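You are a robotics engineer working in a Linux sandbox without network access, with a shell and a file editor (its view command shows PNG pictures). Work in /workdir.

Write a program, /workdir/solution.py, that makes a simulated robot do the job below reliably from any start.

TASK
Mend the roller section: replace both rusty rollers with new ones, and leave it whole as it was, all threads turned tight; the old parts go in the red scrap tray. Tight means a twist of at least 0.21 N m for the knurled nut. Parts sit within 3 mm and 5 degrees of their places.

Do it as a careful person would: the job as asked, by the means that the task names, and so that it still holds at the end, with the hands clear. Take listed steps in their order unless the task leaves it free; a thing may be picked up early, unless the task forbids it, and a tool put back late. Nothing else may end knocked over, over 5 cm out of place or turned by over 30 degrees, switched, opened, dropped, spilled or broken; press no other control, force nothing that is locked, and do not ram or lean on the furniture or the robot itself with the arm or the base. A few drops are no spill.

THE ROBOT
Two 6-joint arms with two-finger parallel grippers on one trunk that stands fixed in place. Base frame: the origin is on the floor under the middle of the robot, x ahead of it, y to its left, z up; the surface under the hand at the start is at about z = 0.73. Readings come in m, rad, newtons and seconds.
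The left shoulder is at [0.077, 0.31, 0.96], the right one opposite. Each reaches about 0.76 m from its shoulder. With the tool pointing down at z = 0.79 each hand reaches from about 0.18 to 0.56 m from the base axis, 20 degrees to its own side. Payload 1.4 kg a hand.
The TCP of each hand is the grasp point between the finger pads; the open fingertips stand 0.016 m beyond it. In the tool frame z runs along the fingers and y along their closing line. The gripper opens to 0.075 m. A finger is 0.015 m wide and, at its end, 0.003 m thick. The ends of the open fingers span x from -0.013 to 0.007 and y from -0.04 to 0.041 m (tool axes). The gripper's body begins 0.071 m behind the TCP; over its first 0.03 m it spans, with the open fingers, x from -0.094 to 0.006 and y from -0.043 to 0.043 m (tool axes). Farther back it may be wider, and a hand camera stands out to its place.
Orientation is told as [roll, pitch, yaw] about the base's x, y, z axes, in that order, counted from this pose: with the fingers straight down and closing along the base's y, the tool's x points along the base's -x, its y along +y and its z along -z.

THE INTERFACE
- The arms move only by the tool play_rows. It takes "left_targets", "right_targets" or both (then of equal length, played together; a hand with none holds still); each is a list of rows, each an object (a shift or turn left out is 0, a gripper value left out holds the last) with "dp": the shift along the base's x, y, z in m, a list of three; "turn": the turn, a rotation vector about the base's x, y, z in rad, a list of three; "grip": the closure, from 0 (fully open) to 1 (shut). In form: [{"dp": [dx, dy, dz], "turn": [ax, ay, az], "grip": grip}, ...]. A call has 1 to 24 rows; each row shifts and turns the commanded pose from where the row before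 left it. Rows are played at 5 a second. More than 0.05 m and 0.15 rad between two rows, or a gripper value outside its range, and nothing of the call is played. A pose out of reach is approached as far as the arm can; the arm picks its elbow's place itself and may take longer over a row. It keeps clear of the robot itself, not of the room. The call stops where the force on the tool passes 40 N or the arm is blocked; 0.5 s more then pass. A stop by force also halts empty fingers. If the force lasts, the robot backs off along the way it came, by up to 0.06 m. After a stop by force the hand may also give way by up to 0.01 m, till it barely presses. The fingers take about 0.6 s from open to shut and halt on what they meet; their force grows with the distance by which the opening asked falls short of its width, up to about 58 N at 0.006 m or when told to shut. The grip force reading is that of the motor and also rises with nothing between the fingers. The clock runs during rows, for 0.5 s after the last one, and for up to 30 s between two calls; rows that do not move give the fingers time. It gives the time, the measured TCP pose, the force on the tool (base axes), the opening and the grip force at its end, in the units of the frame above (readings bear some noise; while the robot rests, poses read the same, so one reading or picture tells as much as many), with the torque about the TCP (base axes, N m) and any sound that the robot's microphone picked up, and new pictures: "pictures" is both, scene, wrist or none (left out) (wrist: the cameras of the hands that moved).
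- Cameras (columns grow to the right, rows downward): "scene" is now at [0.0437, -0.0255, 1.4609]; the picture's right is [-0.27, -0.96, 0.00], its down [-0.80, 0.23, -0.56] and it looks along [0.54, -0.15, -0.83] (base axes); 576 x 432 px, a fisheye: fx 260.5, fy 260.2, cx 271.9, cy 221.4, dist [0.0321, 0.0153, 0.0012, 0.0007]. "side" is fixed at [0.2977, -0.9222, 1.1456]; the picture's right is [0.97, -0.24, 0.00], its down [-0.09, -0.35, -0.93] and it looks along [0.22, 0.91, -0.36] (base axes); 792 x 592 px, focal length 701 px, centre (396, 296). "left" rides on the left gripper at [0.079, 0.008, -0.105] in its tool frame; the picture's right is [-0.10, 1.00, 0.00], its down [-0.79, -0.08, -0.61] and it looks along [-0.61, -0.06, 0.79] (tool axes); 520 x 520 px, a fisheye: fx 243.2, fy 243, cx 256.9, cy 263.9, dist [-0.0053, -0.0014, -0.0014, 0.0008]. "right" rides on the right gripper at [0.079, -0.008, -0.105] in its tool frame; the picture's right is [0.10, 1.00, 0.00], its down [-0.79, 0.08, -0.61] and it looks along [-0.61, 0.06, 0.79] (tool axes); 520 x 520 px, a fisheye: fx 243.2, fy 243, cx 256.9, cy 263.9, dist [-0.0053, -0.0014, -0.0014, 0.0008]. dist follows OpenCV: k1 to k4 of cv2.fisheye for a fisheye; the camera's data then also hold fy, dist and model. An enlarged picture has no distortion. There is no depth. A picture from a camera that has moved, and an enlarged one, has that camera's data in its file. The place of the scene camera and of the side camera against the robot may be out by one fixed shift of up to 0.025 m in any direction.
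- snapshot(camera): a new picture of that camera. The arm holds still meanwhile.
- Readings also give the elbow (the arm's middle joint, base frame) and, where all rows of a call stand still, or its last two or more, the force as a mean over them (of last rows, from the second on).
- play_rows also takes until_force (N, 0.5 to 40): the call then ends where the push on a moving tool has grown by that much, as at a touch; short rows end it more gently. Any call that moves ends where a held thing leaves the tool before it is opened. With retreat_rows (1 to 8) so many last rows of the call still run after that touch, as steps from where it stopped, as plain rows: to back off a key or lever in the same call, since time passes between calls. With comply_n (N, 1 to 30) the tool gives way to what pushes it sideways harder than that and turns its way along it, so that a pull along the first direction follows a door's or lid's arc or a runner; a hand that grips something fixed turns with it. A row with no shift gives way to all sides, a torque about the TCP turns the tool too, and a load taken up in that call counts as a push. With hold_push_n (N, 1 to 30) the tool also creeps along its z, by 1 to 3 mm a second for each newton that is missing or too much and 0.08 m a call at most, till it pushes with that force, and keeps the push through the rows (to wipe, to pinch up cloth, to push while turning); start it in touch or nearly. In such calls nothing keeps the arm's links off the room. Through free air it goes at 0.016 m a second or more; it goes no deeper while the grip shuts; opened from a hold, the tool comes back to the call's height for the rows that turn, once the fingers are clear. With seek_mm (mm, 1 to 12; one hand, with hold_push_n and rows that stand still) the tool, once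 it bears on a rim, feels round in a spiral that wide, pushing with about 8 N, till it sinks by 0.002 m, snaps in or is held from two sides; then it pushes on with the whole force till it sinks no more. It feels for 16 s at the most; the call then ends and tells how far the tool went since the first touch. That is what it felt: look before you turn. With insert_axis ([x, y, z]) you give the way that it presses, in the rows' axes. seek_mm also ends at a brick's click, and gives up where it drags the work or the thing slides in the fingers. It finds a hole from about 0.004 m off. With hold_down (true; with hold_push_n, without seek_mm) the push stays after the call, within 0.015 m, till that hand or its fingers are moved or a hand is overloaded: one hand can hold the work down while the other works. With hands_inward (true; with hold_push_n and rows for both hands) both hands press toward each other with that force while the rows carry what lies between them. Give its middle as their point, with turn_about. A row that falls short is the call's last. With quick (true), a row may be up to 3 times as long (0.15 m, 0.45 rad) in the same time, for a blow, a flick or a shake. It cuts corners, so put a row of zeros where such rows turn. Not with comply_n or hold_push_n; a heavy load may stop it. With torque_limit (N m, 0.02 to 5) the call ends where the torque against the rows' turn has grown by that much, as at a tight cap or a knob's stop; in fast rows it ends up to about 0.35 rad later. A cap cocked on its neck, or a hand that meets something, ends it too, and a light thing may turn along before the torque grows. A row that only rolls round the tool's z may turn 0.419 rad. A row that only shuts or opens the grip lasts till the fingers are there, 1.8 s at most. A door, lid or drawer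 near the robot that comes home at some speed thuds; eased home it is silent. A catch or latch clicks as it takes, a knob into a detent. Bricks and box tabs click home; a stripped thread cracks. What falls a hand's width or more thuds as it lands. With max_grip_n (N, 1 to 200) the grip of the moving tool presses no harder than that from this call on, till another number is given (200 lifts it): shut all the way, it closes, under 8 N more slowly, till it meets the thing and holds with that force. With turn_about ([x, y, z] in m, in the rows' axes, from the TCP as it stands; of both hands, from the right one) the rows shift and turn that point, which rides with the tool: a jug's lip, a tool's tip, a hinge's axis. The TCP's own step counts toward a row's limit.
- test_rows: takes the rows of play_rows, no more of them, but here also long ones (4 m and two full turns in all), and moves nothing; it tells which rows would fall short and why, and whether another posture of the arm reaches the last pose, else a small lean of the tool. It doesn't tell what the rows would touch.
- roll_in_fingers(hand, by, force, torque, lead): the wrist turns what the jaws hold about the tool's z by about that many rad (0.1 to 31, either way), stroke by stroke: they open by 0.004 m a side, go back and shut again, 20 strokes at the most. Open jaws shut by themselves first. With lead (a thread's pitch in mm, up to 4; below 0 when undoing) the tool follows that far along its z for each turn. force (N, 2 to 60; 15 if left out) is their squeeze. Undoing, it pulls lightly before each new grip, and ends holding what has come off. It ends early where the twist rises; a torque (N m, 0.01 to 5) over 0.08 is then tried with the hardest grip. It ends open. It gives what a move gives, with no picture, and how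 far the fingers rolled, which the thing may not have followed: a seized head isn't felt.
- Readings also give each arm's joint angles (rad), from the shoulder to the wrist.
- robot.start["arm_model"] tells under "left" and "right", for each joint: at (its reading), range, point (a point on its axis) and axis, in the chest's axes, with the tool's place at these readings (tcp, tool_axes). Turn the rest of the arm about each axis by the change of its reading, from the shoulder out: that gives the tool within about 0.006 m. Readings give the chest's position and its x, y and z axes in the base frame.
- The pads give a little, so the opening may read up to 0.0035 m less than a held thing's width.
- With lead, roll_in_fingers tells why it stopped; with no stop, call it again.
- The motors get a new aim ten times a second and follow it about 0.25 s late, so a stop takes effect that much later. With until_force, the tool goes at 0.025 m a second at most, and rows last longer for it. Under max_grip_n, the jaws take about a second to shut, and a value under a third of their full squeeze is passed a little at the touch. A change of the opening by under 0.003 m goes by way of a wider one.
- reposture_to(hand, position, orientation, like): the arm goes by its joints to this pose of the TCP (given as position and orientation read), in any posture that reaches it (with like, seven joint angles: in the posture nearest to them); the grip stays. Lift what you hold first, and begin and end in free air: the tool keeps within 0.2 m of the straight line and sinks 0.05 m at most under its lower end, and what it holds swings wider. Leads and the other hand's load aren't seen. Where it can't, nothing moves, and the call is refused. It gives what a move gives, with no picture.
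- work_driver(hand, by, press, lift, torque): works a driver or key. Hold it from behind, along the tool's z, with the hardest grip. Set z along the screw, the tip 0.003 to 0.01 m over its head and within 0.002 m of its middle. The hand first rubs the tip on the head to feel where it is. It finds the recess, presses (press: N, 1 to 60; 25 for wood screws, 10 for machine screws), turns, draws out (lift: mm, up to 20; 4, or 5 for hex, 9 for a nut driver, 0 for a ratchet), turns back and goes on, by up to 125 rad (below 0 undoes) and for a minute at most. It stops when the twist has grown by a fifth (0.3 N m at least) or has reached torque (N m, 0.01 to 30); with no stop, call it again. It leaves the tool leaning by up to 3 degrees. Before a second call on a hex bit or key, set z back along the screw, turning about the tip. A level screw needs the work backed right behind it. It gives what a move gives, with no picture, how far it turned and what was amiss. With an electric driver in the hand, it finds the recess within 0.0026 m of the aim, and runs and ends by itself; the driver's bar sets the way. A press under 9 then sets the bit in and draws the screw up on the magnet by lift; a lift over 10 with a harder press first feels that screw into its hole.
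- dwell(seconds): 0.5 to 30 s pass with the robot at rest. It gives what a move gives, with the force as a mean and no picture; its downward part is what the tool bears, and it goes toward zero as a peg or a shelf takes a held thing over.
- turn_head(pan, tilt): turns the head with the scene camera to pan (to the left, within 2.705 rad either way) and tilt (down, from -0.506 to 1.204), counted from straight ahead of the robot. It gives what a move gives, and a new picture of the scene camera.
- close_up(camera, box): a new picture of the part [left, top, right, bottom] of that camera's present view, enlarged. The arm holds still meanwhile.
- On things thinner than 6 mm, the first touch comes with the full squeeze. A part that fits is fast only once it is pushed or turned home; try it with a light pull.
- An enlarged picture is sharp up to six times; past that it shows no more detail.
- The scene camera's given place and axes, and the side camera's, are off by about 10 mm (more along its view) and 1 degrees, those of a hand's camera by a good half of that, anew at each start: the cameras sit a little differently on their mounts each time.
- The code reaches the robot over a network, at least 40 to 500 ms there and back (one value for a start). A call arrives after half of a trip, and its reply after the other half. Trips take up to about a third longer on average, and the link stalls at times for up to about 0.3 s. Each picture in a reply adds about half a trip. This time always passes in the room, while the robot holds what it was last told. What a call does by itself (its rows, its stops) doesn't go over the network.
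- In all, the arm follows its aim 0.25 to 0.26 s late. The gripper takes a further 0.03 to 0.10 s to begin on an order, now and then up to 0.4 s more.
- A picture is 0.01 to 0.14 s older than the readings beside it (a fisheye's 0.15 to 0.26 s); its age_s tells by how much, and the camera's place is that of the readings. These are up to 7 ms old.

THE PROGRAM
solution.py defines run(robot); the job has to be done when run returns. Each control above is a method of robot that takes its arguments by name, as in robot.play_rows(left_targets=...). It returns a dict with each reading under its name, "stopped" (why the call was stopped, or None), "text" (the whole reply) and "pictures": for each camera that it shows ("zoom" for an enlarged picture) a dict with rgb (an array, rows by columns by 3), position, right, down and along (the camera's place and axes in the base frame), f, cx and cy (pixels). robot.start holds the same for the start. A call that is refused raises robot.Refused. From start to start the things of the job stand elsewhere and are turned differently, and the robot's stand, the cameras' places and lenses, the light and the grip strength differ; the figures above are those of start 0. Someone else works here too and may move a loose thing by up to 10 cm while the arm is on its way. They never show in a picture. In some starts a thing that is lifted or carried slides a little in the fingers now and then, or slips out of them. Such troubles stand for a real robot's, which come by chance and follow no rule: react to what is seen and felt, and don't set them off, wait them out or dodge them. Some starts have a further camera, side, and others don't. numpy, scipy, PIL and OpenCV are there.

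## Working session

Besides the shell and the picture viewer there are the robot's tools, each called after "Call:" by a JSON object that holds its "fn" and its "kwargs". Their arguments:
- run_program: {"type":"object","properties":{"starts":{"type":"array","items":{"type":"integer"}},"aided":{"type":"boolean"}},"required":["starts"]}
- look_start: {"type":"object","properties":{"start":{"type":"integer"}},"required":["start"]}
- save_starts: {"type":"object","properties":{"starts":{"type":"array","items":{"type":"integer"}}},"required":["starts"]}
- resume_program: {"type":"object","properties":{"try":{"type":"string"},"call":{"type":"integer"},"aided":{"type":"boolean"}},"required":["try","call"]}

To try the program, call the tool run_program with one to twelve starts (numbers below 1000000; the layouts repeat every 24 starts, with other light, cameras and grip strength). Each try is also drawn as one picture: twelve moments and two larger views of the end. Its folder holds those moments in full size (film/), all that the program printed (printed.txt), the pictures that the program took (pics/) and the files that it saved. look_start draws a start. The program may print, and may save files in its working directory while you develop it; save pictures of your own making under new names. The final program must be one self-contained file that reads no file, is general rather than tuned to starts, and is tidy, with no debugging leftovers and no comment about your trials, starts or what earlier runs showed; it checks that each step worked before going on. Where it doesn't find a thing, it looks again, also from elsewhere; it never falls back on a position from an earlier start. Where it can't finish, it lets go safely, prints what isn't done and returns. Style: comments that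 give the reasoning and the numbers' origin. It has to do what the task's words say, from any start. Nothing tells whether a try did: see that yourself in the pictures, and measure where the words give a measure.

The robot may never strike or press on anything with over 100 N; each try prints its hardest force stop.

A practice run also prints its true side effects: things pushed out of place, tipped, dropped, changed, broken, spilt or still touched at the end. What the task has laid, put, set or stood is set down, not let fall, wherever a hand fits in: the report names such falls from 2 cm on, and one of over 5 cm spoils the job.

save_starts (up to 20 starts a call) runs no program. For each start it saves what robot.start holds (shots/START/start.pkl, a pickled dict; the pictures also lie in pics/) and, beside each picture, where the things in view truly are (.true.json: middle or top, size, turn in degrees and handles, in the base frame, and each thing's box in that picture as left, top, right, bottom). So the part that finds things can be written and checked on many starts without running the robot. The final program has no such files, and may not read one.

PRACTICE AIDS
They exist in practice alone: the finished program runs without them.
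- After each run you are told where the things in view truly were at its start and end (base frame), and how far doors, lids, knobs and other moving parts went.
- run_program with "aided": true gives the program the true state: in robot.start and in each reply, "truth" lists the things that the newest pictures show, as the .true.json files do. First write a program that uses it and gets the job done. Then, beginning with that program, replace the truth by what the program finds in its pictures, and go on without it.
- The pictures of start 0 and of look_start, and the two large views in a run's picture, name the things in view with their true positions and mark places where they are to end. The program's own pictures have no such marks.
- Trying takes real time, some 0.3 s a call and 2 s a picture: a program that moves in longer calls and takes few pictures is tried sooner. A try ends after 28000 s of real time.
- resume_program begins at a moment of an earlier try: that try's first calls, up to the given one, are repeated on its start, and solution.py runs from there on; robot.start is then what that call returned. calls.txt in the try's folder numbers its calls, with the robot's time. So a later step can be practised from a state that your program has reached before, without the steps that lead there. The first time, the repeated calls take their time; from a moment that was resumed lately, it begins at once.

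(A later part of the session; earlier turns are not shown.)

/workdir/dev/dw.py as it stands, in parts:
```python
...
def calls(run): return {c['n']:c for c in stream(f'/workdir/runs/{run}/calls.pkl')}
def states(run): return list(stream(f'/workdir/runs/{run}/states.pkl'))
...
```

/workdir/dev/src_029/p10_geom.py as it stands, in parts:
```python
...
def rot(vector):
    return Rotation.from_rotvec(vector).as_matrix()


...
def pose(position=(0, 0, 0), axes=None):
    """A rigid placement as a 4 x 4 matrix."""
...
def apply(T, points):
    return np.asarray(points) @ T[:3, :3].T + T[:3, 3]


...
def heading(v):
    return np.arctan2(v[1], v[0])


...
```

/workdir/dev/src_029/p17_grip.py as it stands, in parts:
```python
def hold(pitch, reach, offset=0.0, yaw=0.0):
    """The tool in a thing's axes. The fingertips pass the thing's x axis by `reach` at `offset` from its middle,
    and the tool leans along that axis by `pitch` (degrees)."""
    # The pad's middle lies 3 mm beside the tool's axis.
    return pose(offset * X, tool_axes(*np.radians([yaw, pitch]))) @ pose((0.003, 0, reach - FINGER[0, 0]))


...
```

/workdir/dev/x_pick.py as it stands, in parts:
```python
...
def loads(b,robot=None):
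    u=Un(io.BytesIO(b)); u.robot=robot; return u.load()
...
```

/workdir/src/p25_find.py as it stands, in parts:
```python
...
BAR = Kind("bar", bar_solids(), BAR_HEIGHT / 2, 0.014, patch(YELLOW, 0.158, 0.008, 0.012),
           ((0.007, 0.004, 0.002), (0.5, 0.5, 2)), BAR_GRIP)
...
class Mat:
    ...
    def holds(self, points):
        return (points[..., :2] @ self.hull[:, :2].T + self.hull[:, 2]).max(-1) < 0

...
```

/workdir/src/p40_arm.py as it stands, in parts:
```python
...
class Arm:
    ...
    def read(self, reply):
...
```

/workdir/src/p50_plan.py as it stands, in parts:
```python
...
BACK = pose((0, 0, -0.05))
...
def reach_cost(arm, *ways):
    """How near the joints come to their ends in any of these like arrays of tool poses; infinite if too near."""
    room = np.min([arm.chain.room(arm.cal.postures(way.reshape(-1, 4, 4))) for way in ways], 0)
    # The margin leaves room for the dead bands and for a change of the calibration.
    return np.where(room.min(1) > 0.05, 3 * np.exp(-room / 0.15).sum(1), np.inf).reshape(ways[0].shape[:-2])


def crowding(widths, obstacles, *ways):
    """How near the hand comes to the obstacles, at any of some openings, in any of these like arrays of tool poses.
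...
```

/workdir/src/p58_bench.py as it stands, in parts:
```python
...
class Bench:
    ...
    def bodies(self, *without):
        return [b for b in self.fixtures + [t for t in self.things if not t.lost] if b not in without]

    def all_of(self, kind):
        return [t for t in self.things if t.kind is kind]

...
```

```bash
cd /workdir; for s in 120 121 122 130; do echo == $s; grep -e RESULT -e SETBACK -e 'cost inf' runs/030_start$s/out.txt | sed -e 's/  */ /g' -e 's/\[ /[/g' -e 's/yaw //g' -e 's/RESULT//' | cut -c1-110 | awk '{k=$3$4$5$6$7; if(k!=l) print; l=k}' | head -40; done
```

```text
== 120
[102 302]  (0, 15, 8.0) [-164. 19. 9.] -90.0 tilt 0 -> [-180. 19. 8.] -90.0 tilt 90
[112 331]  (-0.002, 15, 7.0) [-180. 19. 8.] -90.0 tilt 90 -> [-180. 19. 8.] -90.0 tilt 90
[114 336] RAKE bar [-180.4 19.1 8.4 -89.8 0.1] cost inf pitch -0 err [-0.4 0.1 0.4] -89.8 tilt(true) 90.0
[114 336]  (0, 30, 7.0) [-180. 19. 8.] -90.0 tilt 90 -> [-180. 19. 8.] -90.0 tilt 90
[124 359]  (-0.002, 0, 13.0) [-180. 19. 8.] -90.0 tilt 90 -> [-180. 18. 8.] -90.0 tilt 90
[134 384]  (-0.004, 15, 7.0) [-180. 18. 8.] -90.0 tilt 90 -> [-163. 18. 9.] -90.0 tilt 0
[144 409]  (0, 15, 8.0) [-163. 18. 9.] -90.0 tilt 0 -> [-180. 18. 8.] -90.0 tilt 90
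[154 438]  (-0.002, 15, 13.0) [-180. 18. 8.] -90.0 tilt 90 -> [-180. 18. 8.] -90.0 tilt 90
[164 462]  (-0.002, 0, 7.0) [-180. 18. 8.] -90.0 tilt 90 -> [-170. 18. 8.] -90.0 tilt 90
[174 487]  (-0.004, 0, 13.0) [-170. 18. 8.] -90.0 tilt 90 -> [-187. 18. 9.] -90.0 tilt 180
[184 512]  (0, 15, 8.0) [-187. 18. 9.] -90.0 tilt 180 -> [-170. 18. 8.] -90.0 tilt 90
[194 537]  (-0.004, 0, 7.0) [-170. 18. 8.] -90.0 tilt 90 -> [-170. 18. 8.] -90.0 tilt 90
[204 563]  (0, 15, 7.0) [-170. 18. 8.] -90.0 tilt 90 -> [-170. 18. 8.] -90.0 tilt 90
[214 588]  (-0.004, 15, 13.0) [-170. 18. 8.] -90.0 tilt 90 -> [-187. 18. 9.] -90.0 tilt 180
[224 613]  (0, 15, 8.0) [-187. 18. 9.] -90.0 tilt 180 -> [-171. 18. 8.] -90.0 tilt 90
[234 637]  (-0.002, 0, 13.0) [-171. 18. 8.] -90.0 tilt 90 -> [-179. 19. 8.] -90.0 tilt 90
[236 646] RAKE bar [-179. 19.7 8.7 89.5 0. ] cost inf pitch -0 err [0. 0.7 0.7] 89.5 tilt(true) 90.0
[236 646]  (0, 30, 13.0) [-179. 19. 8.] -90.0 tilt 90 -> [-179. 19. 8.] -90.0 tilt 90
[246 669]  (-0.004, 15, 7.0) [-179. 19. 8.] -90.0 tilt 90 -> [-162. 19. 9.] -90.0 tilt 0
[256 694]  (0, 15, 8.0) [-162. 19. 9.] -90.0 tilt 0 -> [-179. 19. 8.] -90.0 tilt 90
[266 720]  (0, 15, 13.0) [-179. 19. 8.] -90.0 tilt 90 -> [-169. 17. 8.] -90.0 tilt 90
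[276 744]  (-0.002, 15, 13.0) [-169. 17. 8.] -90.0 tilt 90 -> [-186. 17. 9.] -90.0 tilt 180
[286 769]  (0, 15, 8.0) [-186. 17. 9.] -90.0 tilt 180 -> [-169. 17. 8.] -90.0 tilt 90
[296 794]  (0, 15, 13.0) [-169. 17. 8.] -90.0 tilt 90 -> [-195. 20. 8.] -90.0 tilt 90
[298 800] RAKE bar [-195.4 20.7 8.6 89.6 -0. ] cost inf pitch 0 err [-0.4 0.7 0.6] 89.6 tilt(true) 90.0
[298 800]  (0, 30, 13.0) [-195. 20. 8.] -90.0 tilt 90 -> [-195. 20. 8.] -90.0 tilt 90
[308 822]  (-0.002, 0, 7.0) [-195. 20. 8.] -90.0 tilt 90 -> [-179. 17. 8.] 89.0 tilt 90
[318 848]  (0, 15, 7.0) [-179. 17. 8.] 89.0 tilt 90 -> [-163. 14. 8.] 88.0 tilt 90
[328 872]  (-0.004, 0, 13.0) [-163. 14. 8.] 88.0 tilt 90 -> [-163. 14. 8.] 88.0 tilt 90
[338 897]  (-0.004, 0, 7.0) [-163. 14. 8.] 88.0 tilt 90 -> [-163. 14. 8.] 88.0 tilt 90
[348 922]  (-0.004, 15, 13.0) [-163. 14. 8.] 88.0 tilt 90 -> [-180. 15. 9.] 88.0 tilt 180
[359 950]  (0, 15, 8.0) [-180. 15. 9.] 88.0 tilt 180 -> [-164. 14. 8.] 88.0 tilt 90
[361 955] RAKE bar [-163.7 14.9 8.5 88. 0. ] cost inf pitch -0 err [0.3 0.9 0.5] -90.0 tilt(true) 90.0
[361 955]  (0, 30, 7.0) [-164. 14. 8.] 88.0 tilt 90 -> [-164. 14. 8.] 88.0 tilt 90
[371 978]  (-0.002, 15, 7.0) [-164. 14. 8.] 88.0 tilt 90 -> [-163. 14. 8.] 88.0 tilt 90
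== 121
[87 298] RAKE bar [-144.8 5.7 8.5 90. 0.1] cost inf pitch -0 err [0.2 -0.3 -0.5] 90.0 tilt(true) 0.0
[87 298]  (0, 15, 8.0) [-145. 6. 9.] -90.0 tilt 0 -> [-145. 6. 9.] -90.0 tilt 0
[89 302] RAKE bar [-144.8 5.9 8.6 90. 0.1] cost inf pitch -0 err [0.2 -0.1 -0.4] 90.0 tilt(true) 0.0
[89 302]  (0, 15, 8.0) [-145. 6. 9.] -90.0 tilt 0 -> [-145. 6. 9.] -90.0 tilt 0
[91 306] RAKE bar [-144.8 6.1 8.7 89.9 0.1] cost inf pitch -0 err [0.2 0.1 -0.3] 89.9 tilt(true) 0.0
[91 306]  (0, 15, 8.0) [-145. 6. 9.] -90.0 tilt 0 -> [-145. 6. 9.] -90.0 tilt 0
[93 310] RAKE bar [-144.7 6.1 8.6 89.9 -0. ] cost inf pitch 0 err [0.3 0.1 -0.4] 89.9 tilt(true) 0.0
[93 310]  (0, 15, 8.0) [-145. 6. 9.] -90.0 tilt 0 -> [-145. 6. 9.] -90.0 tilt 0
[95 314] RAKE bar [-144.7 6.2 8.5 89.9 -0.1] cost inf pitch 0 err [0.3 0.2 -0.5] 89.9 tilt(true) 0.0
[95 314]  (0, 15, 8.0) [-145. 6. 9.] -90.0 tilt 0 -> [-145. 6. 9.] -90.0 tilt 0
[97 318] RAKE bar [-144.9 6.1 8.5 89.9 -0.1] cost inf pitch 0 err [0.1 0.1 -0.5] 89.9 tilt(true) 0.0
[97 318]  (0, 15, 8.0) [-145. 6. 9.] -90.0 tilt 0 -> [-145. 6. 9.] -90.0 tilt 0
[99 322] RAKE bar [-144.8 6.2 8.7 89.9 -0.1] cost inf pitch 0 err [0.2 0.2 -0.3] 89.9 tilt(true) 0.0
[99 322]  (0, 15, 8.0) [-145. 6. 9.] -90.0 tilt 0 -> [-145. 6. 9.] -90.0 tilt 0
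[101 326] RAKE bar [-144.9 6.1 8.8 89.9 -0.1] cost inf pitch 0 err [0.1 0.1 -0.2] 89.9 tilt(true) 0.0
[101 326]  (0, 15, 8.0) [-145. 6. 9.] -90.0 tilt 0 -> [-145. 6. 9.] -90.0 tilt 0
[103 330] RAKE bar [-144.8 6.2 8.7 89.9 -0.1] cost inf pitch 0 err [0.2 0.2 -0.3] 89.9 tilt(true) 0.0
[103 330]  (0, 15, 8.0) [-145. 6. 9.] -90.0 tilt 0 -> [-145. 6. 9.] -90.0 tilt 0
[105 334] RAKE bar [-144.9 6.3 8.8 90. -0.1] cost inf pitch 0 err [0.1 0.3 -0.2] 90.0 tilt(true) 0.0
[105 334]  (0, 15, 8.0) [-145. 6. 9.] -90.0 tilt 0 -> [-145. 6. 9.] -90.0 tilt 0
[107 338] RAKE bar [-145. 6.2 8.7 89.9 -0.1] cost inf pitch 0 err [0. 0.2 -0.3] 89.9 tilt(true) 0.0
[107 338]  (0, 15, 8.0) [-145. 6. 9.] -90.0 tilt 0 -> [-145. 6. 9.] -90.0 tilt 0
[109 342] RAKE bar [-144.8 6.1 8.5 89.9 -0.1] cost inf pitch 0 err [0.2 0.1 -0.5] 89.9 tilt(true) 0.0
[109 342]  (0, 15, 8.0) [-145. 6. 9.] -90.0 tilt 0 -> [-145. 6. 9.] -90.0 tilt 0
[111 346] RAKE bar [-144.9 5.9 8.7 89.9 -0.1] cost inf pitch 0 err [0.1 -0.1 -0.3] 89.9 tilt(true) 0.0
[111 346]  (0, 15, 8.0) [-145. 6. 9.] -90.0 tilt 0 -> [-145. 6. 9.] -90.0 tilt 0
[113 350] RAKE bar [-144.8 6.1 8.7 89.9 -0.1] cost inf pitch 0 err [0.2 0.1 -0.3] 89.9 tilt(true) 0.0
[113 350]  (0, 15, 8.0) [-145. 6. 9.] -90.0 tilt 0 -> [-145. 6. 9.] -90.0 tilt 0
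[115 353] RAKE bar [-144.9 6.2 8.7 89.9 -0.1] cost inf pitch 0 err [0.1 0.2 -0.3] 89.9 tilt(true) 0.0
[115 353]  (0, 15, 8.0) [-145. 6. 9.] -90.0 tilt 0 -> [-145. 6. 9.] -90.0 tilt 0
[117 357] RAKE bar [-144.8 6.2 8.8 89.9 -0.1] cost inf pitch 0 err [0.2 0.2 -0.2] 89.9 tilt(true) 0.0
[117 357]  (0, 15, 8.0) [-145. 6. 9.] -90.0 tilt 0 -> [-145. 6. 9.] -90.0 tilt 0
[119 361] RAKE bar [-144.8 6.1 8.7 89.9 -0.1] cost inf pitch 0 err [0.2 0.1 -0.3] 89.9 tilt(true) 0.0
[119 361]  (0, 15, 8.0) [-145. 6. 9.] -90.0 tilt 0 -> [-145. 6. 9.] -90.0 tilt 0
[121 365] RAKE bar [-144.7 6.4 8.8 89.9 -0.1] cost inf pitch 0 err [0.3 0.4 -0.2] 89.9 tilt(true) 0.0
[121 365]  (0, 15, 8.0) [-145. 6. 9.] -90.0 tilt 0 -> [-145. 6. 9.] -90.0 tilt 0
[123 369] RAKE bar [-144.8 6.2 8.7 89.9 -0.1] cost inf pitch 0 err [0.2 0.2 -0.3] 89.9 tilt(true) 0.0
[123 369]  (0, 15, 8.0) [-145. 6. 9.] -90.0 tilt 0 -> [-145. 6. 9.] -90.0 tilt 0
[125 373] RAKE bar [-145. 6.1 8.8 89.9 -0.1] cost inf pitch 0 err [0. 0.1 -0.2] 89.9 tilt(true) 0.0
[125 373]  (0, 15, 8.0) [-145. 6. 9.] -90.0 tilt 0 -> [-145. 6. 9.] -90.0 tilt 0
== 122
[106 334] SETBACK stopped in row 3 (right hand): the force on the tool passed its limit at 40 N (the reading
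[127 393]  (0, 15, 8.0) [-195. 120. 9.] -89.0 tilt 0 -> [-180. 120. 8.] -89.0 tilt 90
[137 419]  (-0.004, 15, 7.0) [-180. 120. 8.] -89.0 tilt 90 -> [-180. 120. 8.] -89.0 tilt 90
[147 444]  (0, 15, 13.0) [-180. 120. 8.] -89.0 tilt 90 -> [-163. 125. 8.] -88.0 tilt 90
[149 450] RAKE bar [-164.4 125.3 9.9 -88.2 0. ] cost inf pitch -0 err [-1.4 0.3 1.9] 89.8 tilt(true) 90.0
[149 450]  (-0.002, 15, 7.0) [-163. 125. 8.] -88.0 tilt 90 -> [-163. 125. 8.] -88.0 tilt 90
[151 454] RAKE bar [-164.3 125.2 10.3 -88.1 0.1] cost inf pitch -0 err [-1.3 0.2 2.3] 89.9 tilt(true) 90.0
[151 454]  (0, 15, 7.0) [-163. 125. 8.] -88.0 tilt 90 -> [-163. 125. 8.] -88.0 tilt 90
[162 480]  (-0.004, 15, 13.0) [-163. 125. 8.] -88.0 tilt 90 -> [-139. 128. 9.] -88.0 tilt 180
[164 486] RAKE bar [-140.1 129.1 10.2 -88.3 0. ] cost inf pitch -0 err [-1.1 1.1 1.2] 89.7 tilt(true) 180.0
[164 486]  (0, 15, 8.0) [-139. 128. 9.] -88.0 tilt 180 -> [-139. 128. 9.] -88.0 tilt 180
[166 489] RAKE bar [-140. 129.3 10.1 -88.3 0. ] cost inf pitch -0 err [-1. 1.3 1.1] 89.7 tilt(true) 180.0
[166 489]  (0, 15, 8.0) [-139. 128. 9.] -88.0 tilt 180 -> [-139. 128. 9.] -88.0 tilt 180
[168 493] RAKE bar [-140. 129.3 10.2 -88.3 0. ] cost inf pitch -0 err [-1. 1.3 1.2] 89.7 tilt(true) 180.0
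[168 493]  (0, 15, 8.0) [-139. 128. 9.] -88.0 tilt 180 -> [-139. 128. 9.] -88.0 tilt 180
[170 497] RAKE bar [-140.1 129.4 10.3 -88.4 0.1] cost inf pitch -0 err [-1.1 1.4 1.3] 89.6 tilt(true) 180.0
[170 497]  (0, 15, 8.0) [-139. 128. 9.] -88.0 tilt 180 -> [-139. 128. 9.] -88.0 tilt 180
[172 500] RAKE bar [-139.9 129.3 10.2 -88.3 0.1] cost inf pitch -0 err [-0.9 1.3 1.2] 89.7 tilt(true) 180.0
[172 500]  (0, 15, 8.0) [-139. 128. 9.] -88.0 tilt 180 -> [-139. 128. 9.] -88.0 tilt 180
[174 504] RAKE bar [-139.9 129.6 10.2 -88.3 0.1] cost inf pitch -0 err [-0.9 1.6 1.2] 89.7 tilt(true) 180.0
[174 504]  (0, 15, 8.0) [-139. 128. 9.] -88.0 tilt 180 -> [-139. 128. 9.] -88.0 tilt 180
[176 507] RAKE bar [-139.9 129.1 10.1 -88.3 0.1] cost inf pitch -0 err [-0.9 1.1 1.1] 89.7 tilt(true) 180.0
[176 507]  (0, 15, 8.0) [-139. 128. 9.] -88.0 tilt 180 -> [-139. 128. 9.] -88.0 tilt 180
[178 511] RAKE bar [-140.1 129.3 10.2 -88.3 0.1] cost inf pitch -0 err [-1.1 1.3 1.2] 89.7 tilt(true) 180.0
[178 511]  (0, 15, 8.0) [-139. 128. 9.] -88.0 tilt 180 -> [-139. 128. 9.] -88.0 tilt 180
[180 515] RAKE bar [-140.1 129.2 10.1 -88.3 0.1] cost inf pitch -0 err [-1.1 1.2 1.1] 89.7 tilt(true) 180.0
[180 515]  (0, 15, 8.0) [-139. 128. 9.] -88.0 tilt 180 -> [-139. 128. 9.] -88.0 tilt 180
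[182 518] RAKE bar [-139.9 129.2 9.9 -88.3 0.1] cost inf pitch -0 err [-0.9 1.2 0.9] 89.7 tilt(true) 180.0
[182 518]  (0, 15, 8.0) [-139. 128. 9.] -88.0 tilt 180 -> [-139. 128. 9.] -88.0 tilt 180
[184 522] RAKE bar [-140.1 129.4 10.1 -88.3 0.2] cost inf pitch -0 err [-1.1 1.4 1.1] 89.7 tilt(true) 180.0
[184 522]  (0, 15, 8.0) [-139. 128. 9.] -88.0 tilt 180 -> [-139. 128. 9.] -88.0 tilt 180
[186 526] RAKE bar [-140. 129.4 10. -88.3 0.2] cost inf pitch -0 err [-1. 1.4 1. ] 89.7 tilt(true) 180.0
[186 526]  (0, 15, 8.0) [-139. 128. 9.] -88.0 tilt 180 -> [-139. 128. 9.] -88.0 tilt 180
[188 529] RAKE bar [-139.9 129.3 10.1 -88.2 0.2] cost inf pitch -0 err [-0.9 1.3 1.1] 89.8 tilt(true) 180.0
[188 529]  (0, 15, 8.0) [-139. 128. 9.] -88.0 tilt 180 -> [-139. 128. 9.] -88.0 tilt 180
[190 533] RAKE bar [-139.8 129.2 9.9 -88.3 0.2] cost inf pitch -0 err [-0.8 1.2 0.9] 89.7 tilt(true) 180.0
[190 533]  (0, 15, 8.0) [-139. 128. 9.] -88.0 tilt 180 -> [-139. 128. 9.] -88.0 tilt 180
[192 536] RAKE bar [-140.1 129.3 9.9 -88.3 0.2] cost inf pitch -0 err [-1.1 1.3 0.9] 89.7 tilt(true) 180.0
[192 536]  (0, 15, 8.0) [-139. 128. 9.] -88.0 tilt 180 -> [-139. 128. 9.] -88.0 tilt 180
[194 540] RAKE bar [-139.8 129.4 9.8 -88.3 0.2] cost inf pitch -0 err [-0.8 1.4 0.8] 89.7 tilt(true) 180.0
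== 130
[94 322]  (0, 15, 8.0) [-197.6 -158. 9. ] -90.0 tilt 0 -> [-181.4 -157.3 8. ] -90.0 tilt 90
[96 330] RAKE bar [-181.6 -158.3 9. 89.8 0.1] cost inf pitch -0 err [-0.2 -1. 1. ] 89.8 tilt(true) 90.0
[96 330]  (-0.002, 0, 7.0) [-181.4 -157.3 8. ] -90.0 tilt 90 -> [-181.4 -157.3 8. ] -90.0 tilt 90
[98 339] RAKE bar [-181.6 -158.2 8.9 89.8 0.1] cost inf pitch -0 err [-0.3 -0.9 0.9] 89.8 tilt(true) 90.0
[98 339]  (-0.004, 15, 7.0) [-181.4 -157.3 8. ] -90.0 tilt 90 -> [-181.4 -157.3 8. ] -90.0 tilt 90
[100 347] RAKE bar [-181.7 -158.2 9.2 89.8 0.1] cost inf pitch -0 err [-0.4 -0.8 1.2] 89.8 tilt(true) 90.0
[100 347]  (-0.004, 15, 13.0) [-181.4 -157.3 8. ] -90.0 tilt 90 -> [-181.4 -157.3 8. ] -90.0 tilt 90
[102 355] RAKE bar [-182. -158.4 9.5 89.8 0.1] cost inf pitch -0 err [-0.6 -1.1 1.5] 89.8 tilt(true) 90.0
[102 355]  (-0.002, 15, 13.0) [-181.4 -157.3 8. ] -90.0 tilt 90 -> [-181.4 -157.3 8. ] -90.0 tilt 90
[104 363] RAKE bar [-181.9 -158.3 9.7 89.8 0. ] cost inf pitch -0 err [-0.5 -1. 1.7] 89.8 tilt(true) 90.0
[104 363]  (-0.004, 0, 7.0) [-181.4 -157.3 8. ] -90.0 tilt 90 -> [-181.4 -157.3 8. ] -90.0 tilt 90
[106 371] RAKE bar [-182. -158.3 9.8 89.8 0. ] cost inf pitch -0 err [-0.6 -1. 1.8] 89.8 tilt(true) 90.0
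[106 371]  (-0.004, 0, 7.0) [-181.4 -157.3 8. ] -90.0 tilt 90 -> [-181.4 -157.3 8. ] -90.0 tilt 90
[108 379] RAKE bar [-182.1 -158.3 10. 89.8 0. ] cost inf pitch -0 err [-0.7 -1. 2. ] 89.8 tilt(true) 90.0
[108 379]  (0, 15, 7.0) [-181.4 -157.3 8. ] -90.0 tilt 90 -> [-181.4 -157.3 8. ] -90.0 tilt 90
[110 383] RAKE bar [-182. -158.1 10. 89.8 0. ] cost inf pitch -0 err [-0.6 -0.8 2. ] 89.8 tilt(true) 90.0
[110 383]  (0, 30, 13.0) [-181.4 -157.3 8. ] -90.0 tilt 90 -> [-181.4 -157.3 8. ] -90.0 tilt 90
[112 391] RAKE bar [-182.3 -158.1 9.9 89.7 0. ] cost inf pitch -0 err [-1. -0.8 1.9] 89.7 tilt(true) 90.0
[112 391]  (-0.002, 0, 13.0) [-181.4 -157.3 8. ] -90.0 tilt 90 -> [-181.4 -157.3 8. ] -90.0 tilt 90
[114 399] RAKE bar [-182. -158.1 9.7 89.8 0. ] cost inf pitch -0 err [-0.6 -0.8 1.7] 89.8 tilt(true) 90.0
[114 399]  (0, 30, 13.0) [-181.4 -157.3 8. ] -90.0 tilt 90 -> [-181.4 -157.3 8. ] -90.0 tilt 90
[116 408] RAKE bar [-182.2 -158.3 9.8 89.7 0. ] cost inf pitch -0 err [-0.9 -1. 1.8] 89.7 tilt(true) 90.0
[116 408]  (-0.002, 0, 13.0) [-181.4 -157.3 8. ] -90.0 tilt 90 -> [-181.4 -157.3 8. ] -90.0 tilt 90
[118 416] RAKE bar [-182.3 -157.9 10. 89.7 0. ] cost inf pitch -0 err [-0.9 -0.6 2. ] 89.7 tilt(true) 90.0
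[118 416]  (-0.002, 15, 7.0) [-181.4 -157.3 8. ] -90.0 tilt 90 -> [-181.4 -157.3 8. ] -90.0 tilt 90
[120 424] RAKE bar [-182.4 -158.2 10. 89.7 0. ] cost inf pitch -0 err [-1. -0.8 2. ] 89.7 tilt(true) 90.0
[120 424]  (-0.002, 15, 13.0) [-181.4 -157.3 8. ] -90.0 tilt 90 -> [-181.4 -157.3 8. ] -90.0 tilt 90
[122 433] RAKE bar [-182.4 -158.3 10.2 89.7 -0. ] cost inf pitch 0 err [-1. -1. 2.2] 89.7 tilt(true) 90.0
[122 433]  (0, 15, 13.0) [-181.4 -157.3 8. ] -90.0 tilt 90 -> [-181.4 -157.3 8. ] -90.0 tilt 90
[124 442] RAKE bar [-182.3 -158.3 10.2 89.8 -0. ] cost inf pitch 0 err [-0.9 -1. 2.2] 89.8 tilt(true) 90.0
[124 442]  (-0.002, 0, 7.0) [-181.4 -157.3 8. ] -90.0 tilt 90 -> [-181.4 -157.3 8. ] -90.0 tilt 90
[126 450] RAKE bar [-182.4 -158. 10.4 89.7 -0. ] cost inf pitch 0 err [-1. -0.6 2.4] 89.7 tilt(true) 90.0
[126 450]  (-0.002, 15, 7.0) [-181.4 -157.3 8. ] -90.0 tilt 90 -> [-181.4 -157.3 8. ] -90.0 tilt 90
[128 454] RAKE bar [-182.3 -158.2 10.3 89.8 -0. ] cost inf pitch 0 err [-1. -0.9 2.3] 89.8 tilt(true) 90.0
[128 454]  (0, 15, 7.0) [-181.4 -157.3 8. ] -90.0 tilt 90 -> [-181.4 -157.3 8. ] -90.0 tilt 90
[130 464] RAKE bar [-182.4 -158. 10.3 89.7 -0. ] cost inf pitch 0 err [-1. -0.7 2.3] 89.7 tilt(true) 90.0
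[130 464]  (0, 30, 7.0) [-181.4 -157.3 8. ] -90.0 tilt 90 -> [-181.4 -157.3 8. ] -90.0 tilt 90
[132 473] RAKE bar [-182.4 -158.1 10.4 89.8 -0. ] cost inf pitch 0 err [-1. -0.8 2.4] 89.8 tilt(true) 90.0
[132 473]  (-0.004, 15, 13.0) [-181.4 -157.3 8. ] -90.0 tilt 90 -> [-181.4 -157.3 8. ] -90.0 tilt 90
[134 481] RAKE bar [-182.2 -158.2 10.4 89.8 -0. ] cost inf pitch 0 err [-0.8 -0.9 2.4] 89.8 tilt(true) 90.0
```

```bash
cd /workdir; for s in 172 196 220; do echo == $s; grep -e RESULT -e SETBACK -e LOOSE -e JIGGLE runs/030_start$s/out.txt | sed -e 's/  */ /g' -e 's/\[ /[/g' -e 's/yaw //g' -e 's/RESULT//' -e 's/,w1[0-9.]*//g' -e 's/,e[0-9.]* / /g'| cut -c1-230; done
```

```text
== 172
[123 421] SETBACK the fingers did not close on the bar
[134 448] SETBACK the fingers did not close on the bar
[144 471] SETBACK the fingers did not close on the bar
[153 491] SETBACK the fingers did not close on the bar
[163 515] SETBACK the fingers did not close on the bar
[171 532] SETBACK the fingers did not close on the bar
[179 550] SETBACK the fingers did not close on the bar
[190 576] SETBACK the fingers did not close on the bar
[198 594] SETBACK the fingers did not close on the bar
[209 620] SETBACK the fingers did not close on the bar
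[216 632] SETBACK the fingers did not close on the bar
[223 645] SETBACK the fingers did not close on the bar
[223 645]  pick failed (12, 25, 0.005) the fingers did not close on the bar
[224 645]  seat (12, 25, 0.005) setbacks 0 [94. 0. 59.] -90.0 tilt 1 239 s
[236 666] SETBACK stopped in row 3 (right hand): the arm was blocked (hand on something outside); the comman
[262 714] SETBACK stopped in row 5 (right hand): the arm was blocked (hand on something outside); the comman
[287 760] SETBACK stopped in row 5 (right hand): the arm was blocked (hand on something outside); the comman
[307 799] SETBACK stopped in row 5 (right hand): the arm was blocked; the commanded pose is now the measured
[328 834] SETBACK stopped in row 4 (right hand): the arm was blocked (hand on something outside); the comman
[352 878] SETBACK stopped in row 5 (right hand): the arm was blocked (hand on something outside); the comman
[374 918] SETBACK stopped in row 4 (right hand): the arm was blocked (hand on something outside); the comman
 try: job.attempt(pick,job,bar,*trials[i]); P(' pick',trials[i],'setbacks',job.setbacks)
== 196
[131 492] SETBACK stopped in row 5 (right hand): the arm was blocked; the commanded pose is now the measured
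[153 542] LOOSE 0:x1,z2,r-0 2:x1,z3,r-0 5:x2,z3,r-0 8:x2,z4,r-0 10:x3,z5,r-0 12:x34,z114,r-13,e0.83
[156 548]  pick (38, 20, -0.002) setbacks 1
[185 611] JIGGLE from [91. -3. 75.6 -89.9 2.2]
[196 629]  seat (38, 20, -0.002) setbacks 0 [93. 0. 59.] -90.0 tilt 0 166 s
[205 652] LOOSE 0:x1,z2,r-0 2:x1,z5,r-0 5:x1,z6,r-0 8:x2,z7,r-0 10:x18,z66,r-6,e0.75
[208 656]  pick (24, 20, -0.002) setbacks 0
[221 685] JIGGLE from [91.5 -0.2 73.7 90. 0.2]
[232 704]  seat (24, 20, -0.002) setbacks 0 [93. 0. 59.] -90.0 tilt 0 74 s
[243 729] SETBACK stopped in row 4 (right hand): the arm was blocked (hand on something outside); the comman
[250 742] SETBACK stopped in row 10 (right hand): the force on the tool passed its limit at 40 N (the readin
[255 752]  pick (24, 20, 0.005) setbacks 2
[257 758] SETBACK the bar does not show in the fingers as it should
[262 766]  seat (24, 20, 0.005) setbacks 1 [93. 0. 59.] -90.0 tilt 0 63 s
[274 795] SETBACK stopped in row 5 (right hand): the arm was blocked (hand on something outside); the comman
[298 850] SETBACK stopped in row 5 (right hand): the arm was blocked (hand on something outside); the comman
[323 909] SETBACK stopped in row 5 (right hand): the arm was blocked (hand on something outside); the comman
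[345 961] SETBACK stopped in row 5 (right hand): the arm was blocked (hand on something outside); the comman
[365 1005] SETBACK stopped in row 5 (right hand): the arm was blocked (hand on something outside); the comman
 try: job.attempt(pick,job,bar,*trials[i]); P(' pick',trials[i],'setbacks',job.setbacks)
== 220
[123 466] SETBACK stopped in row 2 (right hand): the force on the tool passed its limit at 40 N (the reading
[141 512] SETBACK stopped in row 5 (right hand): the arm was blocked; the commanded pose is now the measured
[167 572] SETBACK stopped in row 4 (right hand): the arm was blocked (hand on something outside); the comman
[191 626] SETBACK stopped in row 5 (right hand): the arm was blocked; the commanded pose is now the measured
[216 686] SETBACK stopped in row 5 (right hand): the arm was blocked (hand on something outside); the comman
[224 702]  pick (12, 25, 0.001) setbacks 4
[226 706] SETBACK the bar does not show in the fingers as it should
[231 715]  seat (12, 25, 0.001) setbacks 1 [93. 0. 59.] -90.0 tilt 0 238 s
[244 747] SETBACK stopped in row 4 (right hand): the arm was blocked (hand on something outside); the comman
[268 803] SETBACK stopped in row 4 (right hand): the arm was blocked (hand on something outside); the comman
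[294 865] SETBACK stopped in row 5 (right hand): the arm was blocked (hand on something outside); the comman
[302 882]  pick (24, 20, 0.005) setbacks 3
[310 906] SETBACK the bar did not go down into its place
[322 934] JIGGLE from [89.7 2.2 78.4 -90. 0.8]
[333 953]  seat (24, 20, 0.005) setbacks 1 [93. 0. 59.] -90.0 tilt 0 238 s
[343 978] SETBACK stopped in row 5 (right hand): the arm was blocked; the commanded pose is now the measured
[350 992]  pick (24, 20, 0.001) setbacks 1
[358 1017] SETBACK the bar did not go down into its place
[370 1045] JIGGLE from [89.4 0.4 78.5 89.9 0.4]
[381 1064]  seat (24, 20, 0.001) setbacks 1 [92. 0. 59.] -90.0 tilt 0 111 s
 try: job.attempt(pick,job,bar,*trials[i]); P(' pick',trials[i],'setbacks',job.setbacks)
```

```bash
cd /workdir; python3 - <<'E'
exec(open('dev/dw.py').read())
def show(run,ns):
  C=calls(run)
  for n in ns:
    c=C[n]; r=c['r']; a=c['args']; rows=a.get('right_targets')
    if 'right_position' not in r: continue
    print(n,c['name'][:4],len(rows) if rows else '',(np.sum([x['dp'] for x in rows],0)*1e3).round(0) if rows else '',(np.array(r['right_position'])*1e3).round(0),np.round(r.get('right_contact_force')),'%.1f'%(r['right_grip_width']*1e3),np.round(r.get('right_joint angles',0),2)[[1,3,4,5]],(r.get('stopped') or '')[:18])
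show('030_start196',range(265,275)); show('030_start196',range(144,156)); show('030_start172',range(119,124))
job=loads([s for s in states('030_start130') if s['n']<=96][-1]['job']); job.mat=loads(open('runs/030_start130/mat.pkl','rb').read()); bar=job.all_of(BAR)[0]
for a in job.arms:
  for yaw in heading(bar.T[:3,0])+np.array([0,np.pi]):
    T=pose(bar.T[:3,3],rot(Z*yaw)); print(a.name,(T[:3,1]@job.frame.T[:3,0]).round(1),job.mat.holds(apply(T,[(s*0.11,0.08,0) for s in (-1,1)])),end=' ')
    for pitch in (0,25,45):
      for turn in (0,180):
        A=T@pose((0,0.002,0.009))@hold(pitch,0,0,turn); B=pose(T[:3,1]*0.038)@A; w=A[None],B[None],(A@BACK)[None]
        print('%.1f/%.1f'%(reach_cost(a,*w)[0],crowding([0.0],job.bodies(bar),*w)[0]),end=' ')
    print()
E
```

```text
265 play 11 [ 26.  19. -34.] [ 628. -150.  798.] [-7. -2.  1.] 36.0 [1.09 0.94 0.68 1.5 ] 
266 play 3 [-0. -4. 12.] [ 632. -151.  800.] [4. 0. 0.] 18.5 [1.09 0.95 0.66 1.5 ] 
267 play 6 [19.  5. 52.] [ 632. -150.  803.] [ 4.  0. -8.] 18.2 [1.09 0.94 0.67 1.5 ] 
268 play 5 [ 9.  2. 20.] [ 632. -150.  807.] [  6.   2. -11.] 16.0 [1.09 0.92 0.69 1.5 ] 
269 play 5 [-0. -2.  5.] [ 632. -151.  808.] [  6.   2. -14.] 16.0 [1.09 0.92 0.69 1.5 ] 
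270 play 5 [ 8.  3. 18.] [ 633. -150.  808.] [  3.   1. -17.] 16.0 [1.09 0.92 0.69 1.5 ] 
271 play 5 [ 4.  0. 13.] [ 633. -150.  809.] [ 10.   4. -18.] 16.0 [1.08 0.92 0.69 1.5 ] 
272 play 5 [10. -0. 26.] [ 633. -150.  809.] [  5.   2. -22.] 16.0 [1.08 0.92 0.69 1.5 ] 
273 play 5 [ 6.  1. 20.] [ 634. -150.  810.] [  8.   2. -25.] 16.0 [1.08 0.92 0.69 1.5 ] 
274 play 5 [ 5.  1. 20.] [ 631. -151.  807.] [ 6.  2. -5.] 16.0 [1.09 0.92 0.69 1.5 ] stopped in row 5 (
145 play 11 [ 18.  36. -31.] [ 630. -158.  797.] [-6. -1.  1.] 35.8 [1.12 0.92 0.71 0.96] 
146 play 11 [-5. -6. -7.] [ 633. -161.  799.] [1. 0. 1.] 35.8 [1.12 0.91 0.71 0.96] 
147 play 3 [ 7.  3. 23.] [ 632. -158.  801.] [ 0. -0.  1.] 16.6 [1.12 0.91 0.71 0.95] 
148 play 5 [14.  6. 51.] [ 633. -158.  803.] [  1.   1. -10.] 16.6 [1.12 0.9  0.72 0.95] 
149 play 5 [ 7.  3. 19.] [ 633. -158.  804.] [  4.   2. -12.] 16.6 [1.12 0.9  0.72 0.95] 
150 play 5 [ 7.  3. 18.] [ 634. -158.  804.] [  2.   2. -15.] 16.6 [1.12 0.89 0.72 0.95] 
151 play 5 [ 6.  3. 19.] [ 634. -157.  806.] [  6.   2. -17.] 16.6 [1.12 0.9  0.72 0.95] 
152 play 5 [ 5.  3. 19.] [ 635. -157.  806.] [  2.   2. -19.] 16.6 [1.12 0.89 0.72 0.95] 
153 play 5 [ 5.  3. 20.] [ 668. -144.  913.] [-2. -0. -3.] 15.1 [0.99 0.82 0.68 0.89] 
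154 play 18 [ -39.  -20. -104.] [ 630. -159.  841.] [-6. -0. -2.] 15.1 [1.08 0.82 0.85 0.95] 
155 dwel   [ 630. -159.  841.] [-4. -0. -2.] 15.1 [1.08 0.82 0.85 0.95] 
119 play 24 [ 229. -187.  -10.] [ 611. -162.  838.] [-1.  0.  1.] 35.8 [0.94 1.07 0.71 1.49] 
121 play 12 [ 22.  19. -39.] [ 627. -149.  789.] [-7. -2.  1.] 35.8 [1.12 0.93 0.69 1.49] 
122 play 11 [-3. -9. -9.] [ 633. -151.  792.] [-1.  1.  1.] 35.8 [1.12 0.9  0.69 1.5 ] 
123 play 3 [ 6.  6. 24.] [ 633. -150.  794.] [5. 2. 2.] 21.2 [1.12 0.9  0.69 1.5 ] 
right -1.0 [False False] inf/0.1 inf/0.1 inf/0.1 inf/0.1 inf/0.7 inf/0.3 
right 1.0 [ True  True] inf/0.1 inf/0.1 inf/0.1 inf/0.1 inf/27.5 inf/inf 
left -1.0 [False False] inf/0.1 0.1/0.1 inf/0.1 0.0/0.1 inf/0.7 0.1/0.3 
left 1.0 [ True  True] 0.1/0.1 inf/0.1 0.0/0.1 inf/0.1 0.1/27.5 inf/inf 
```

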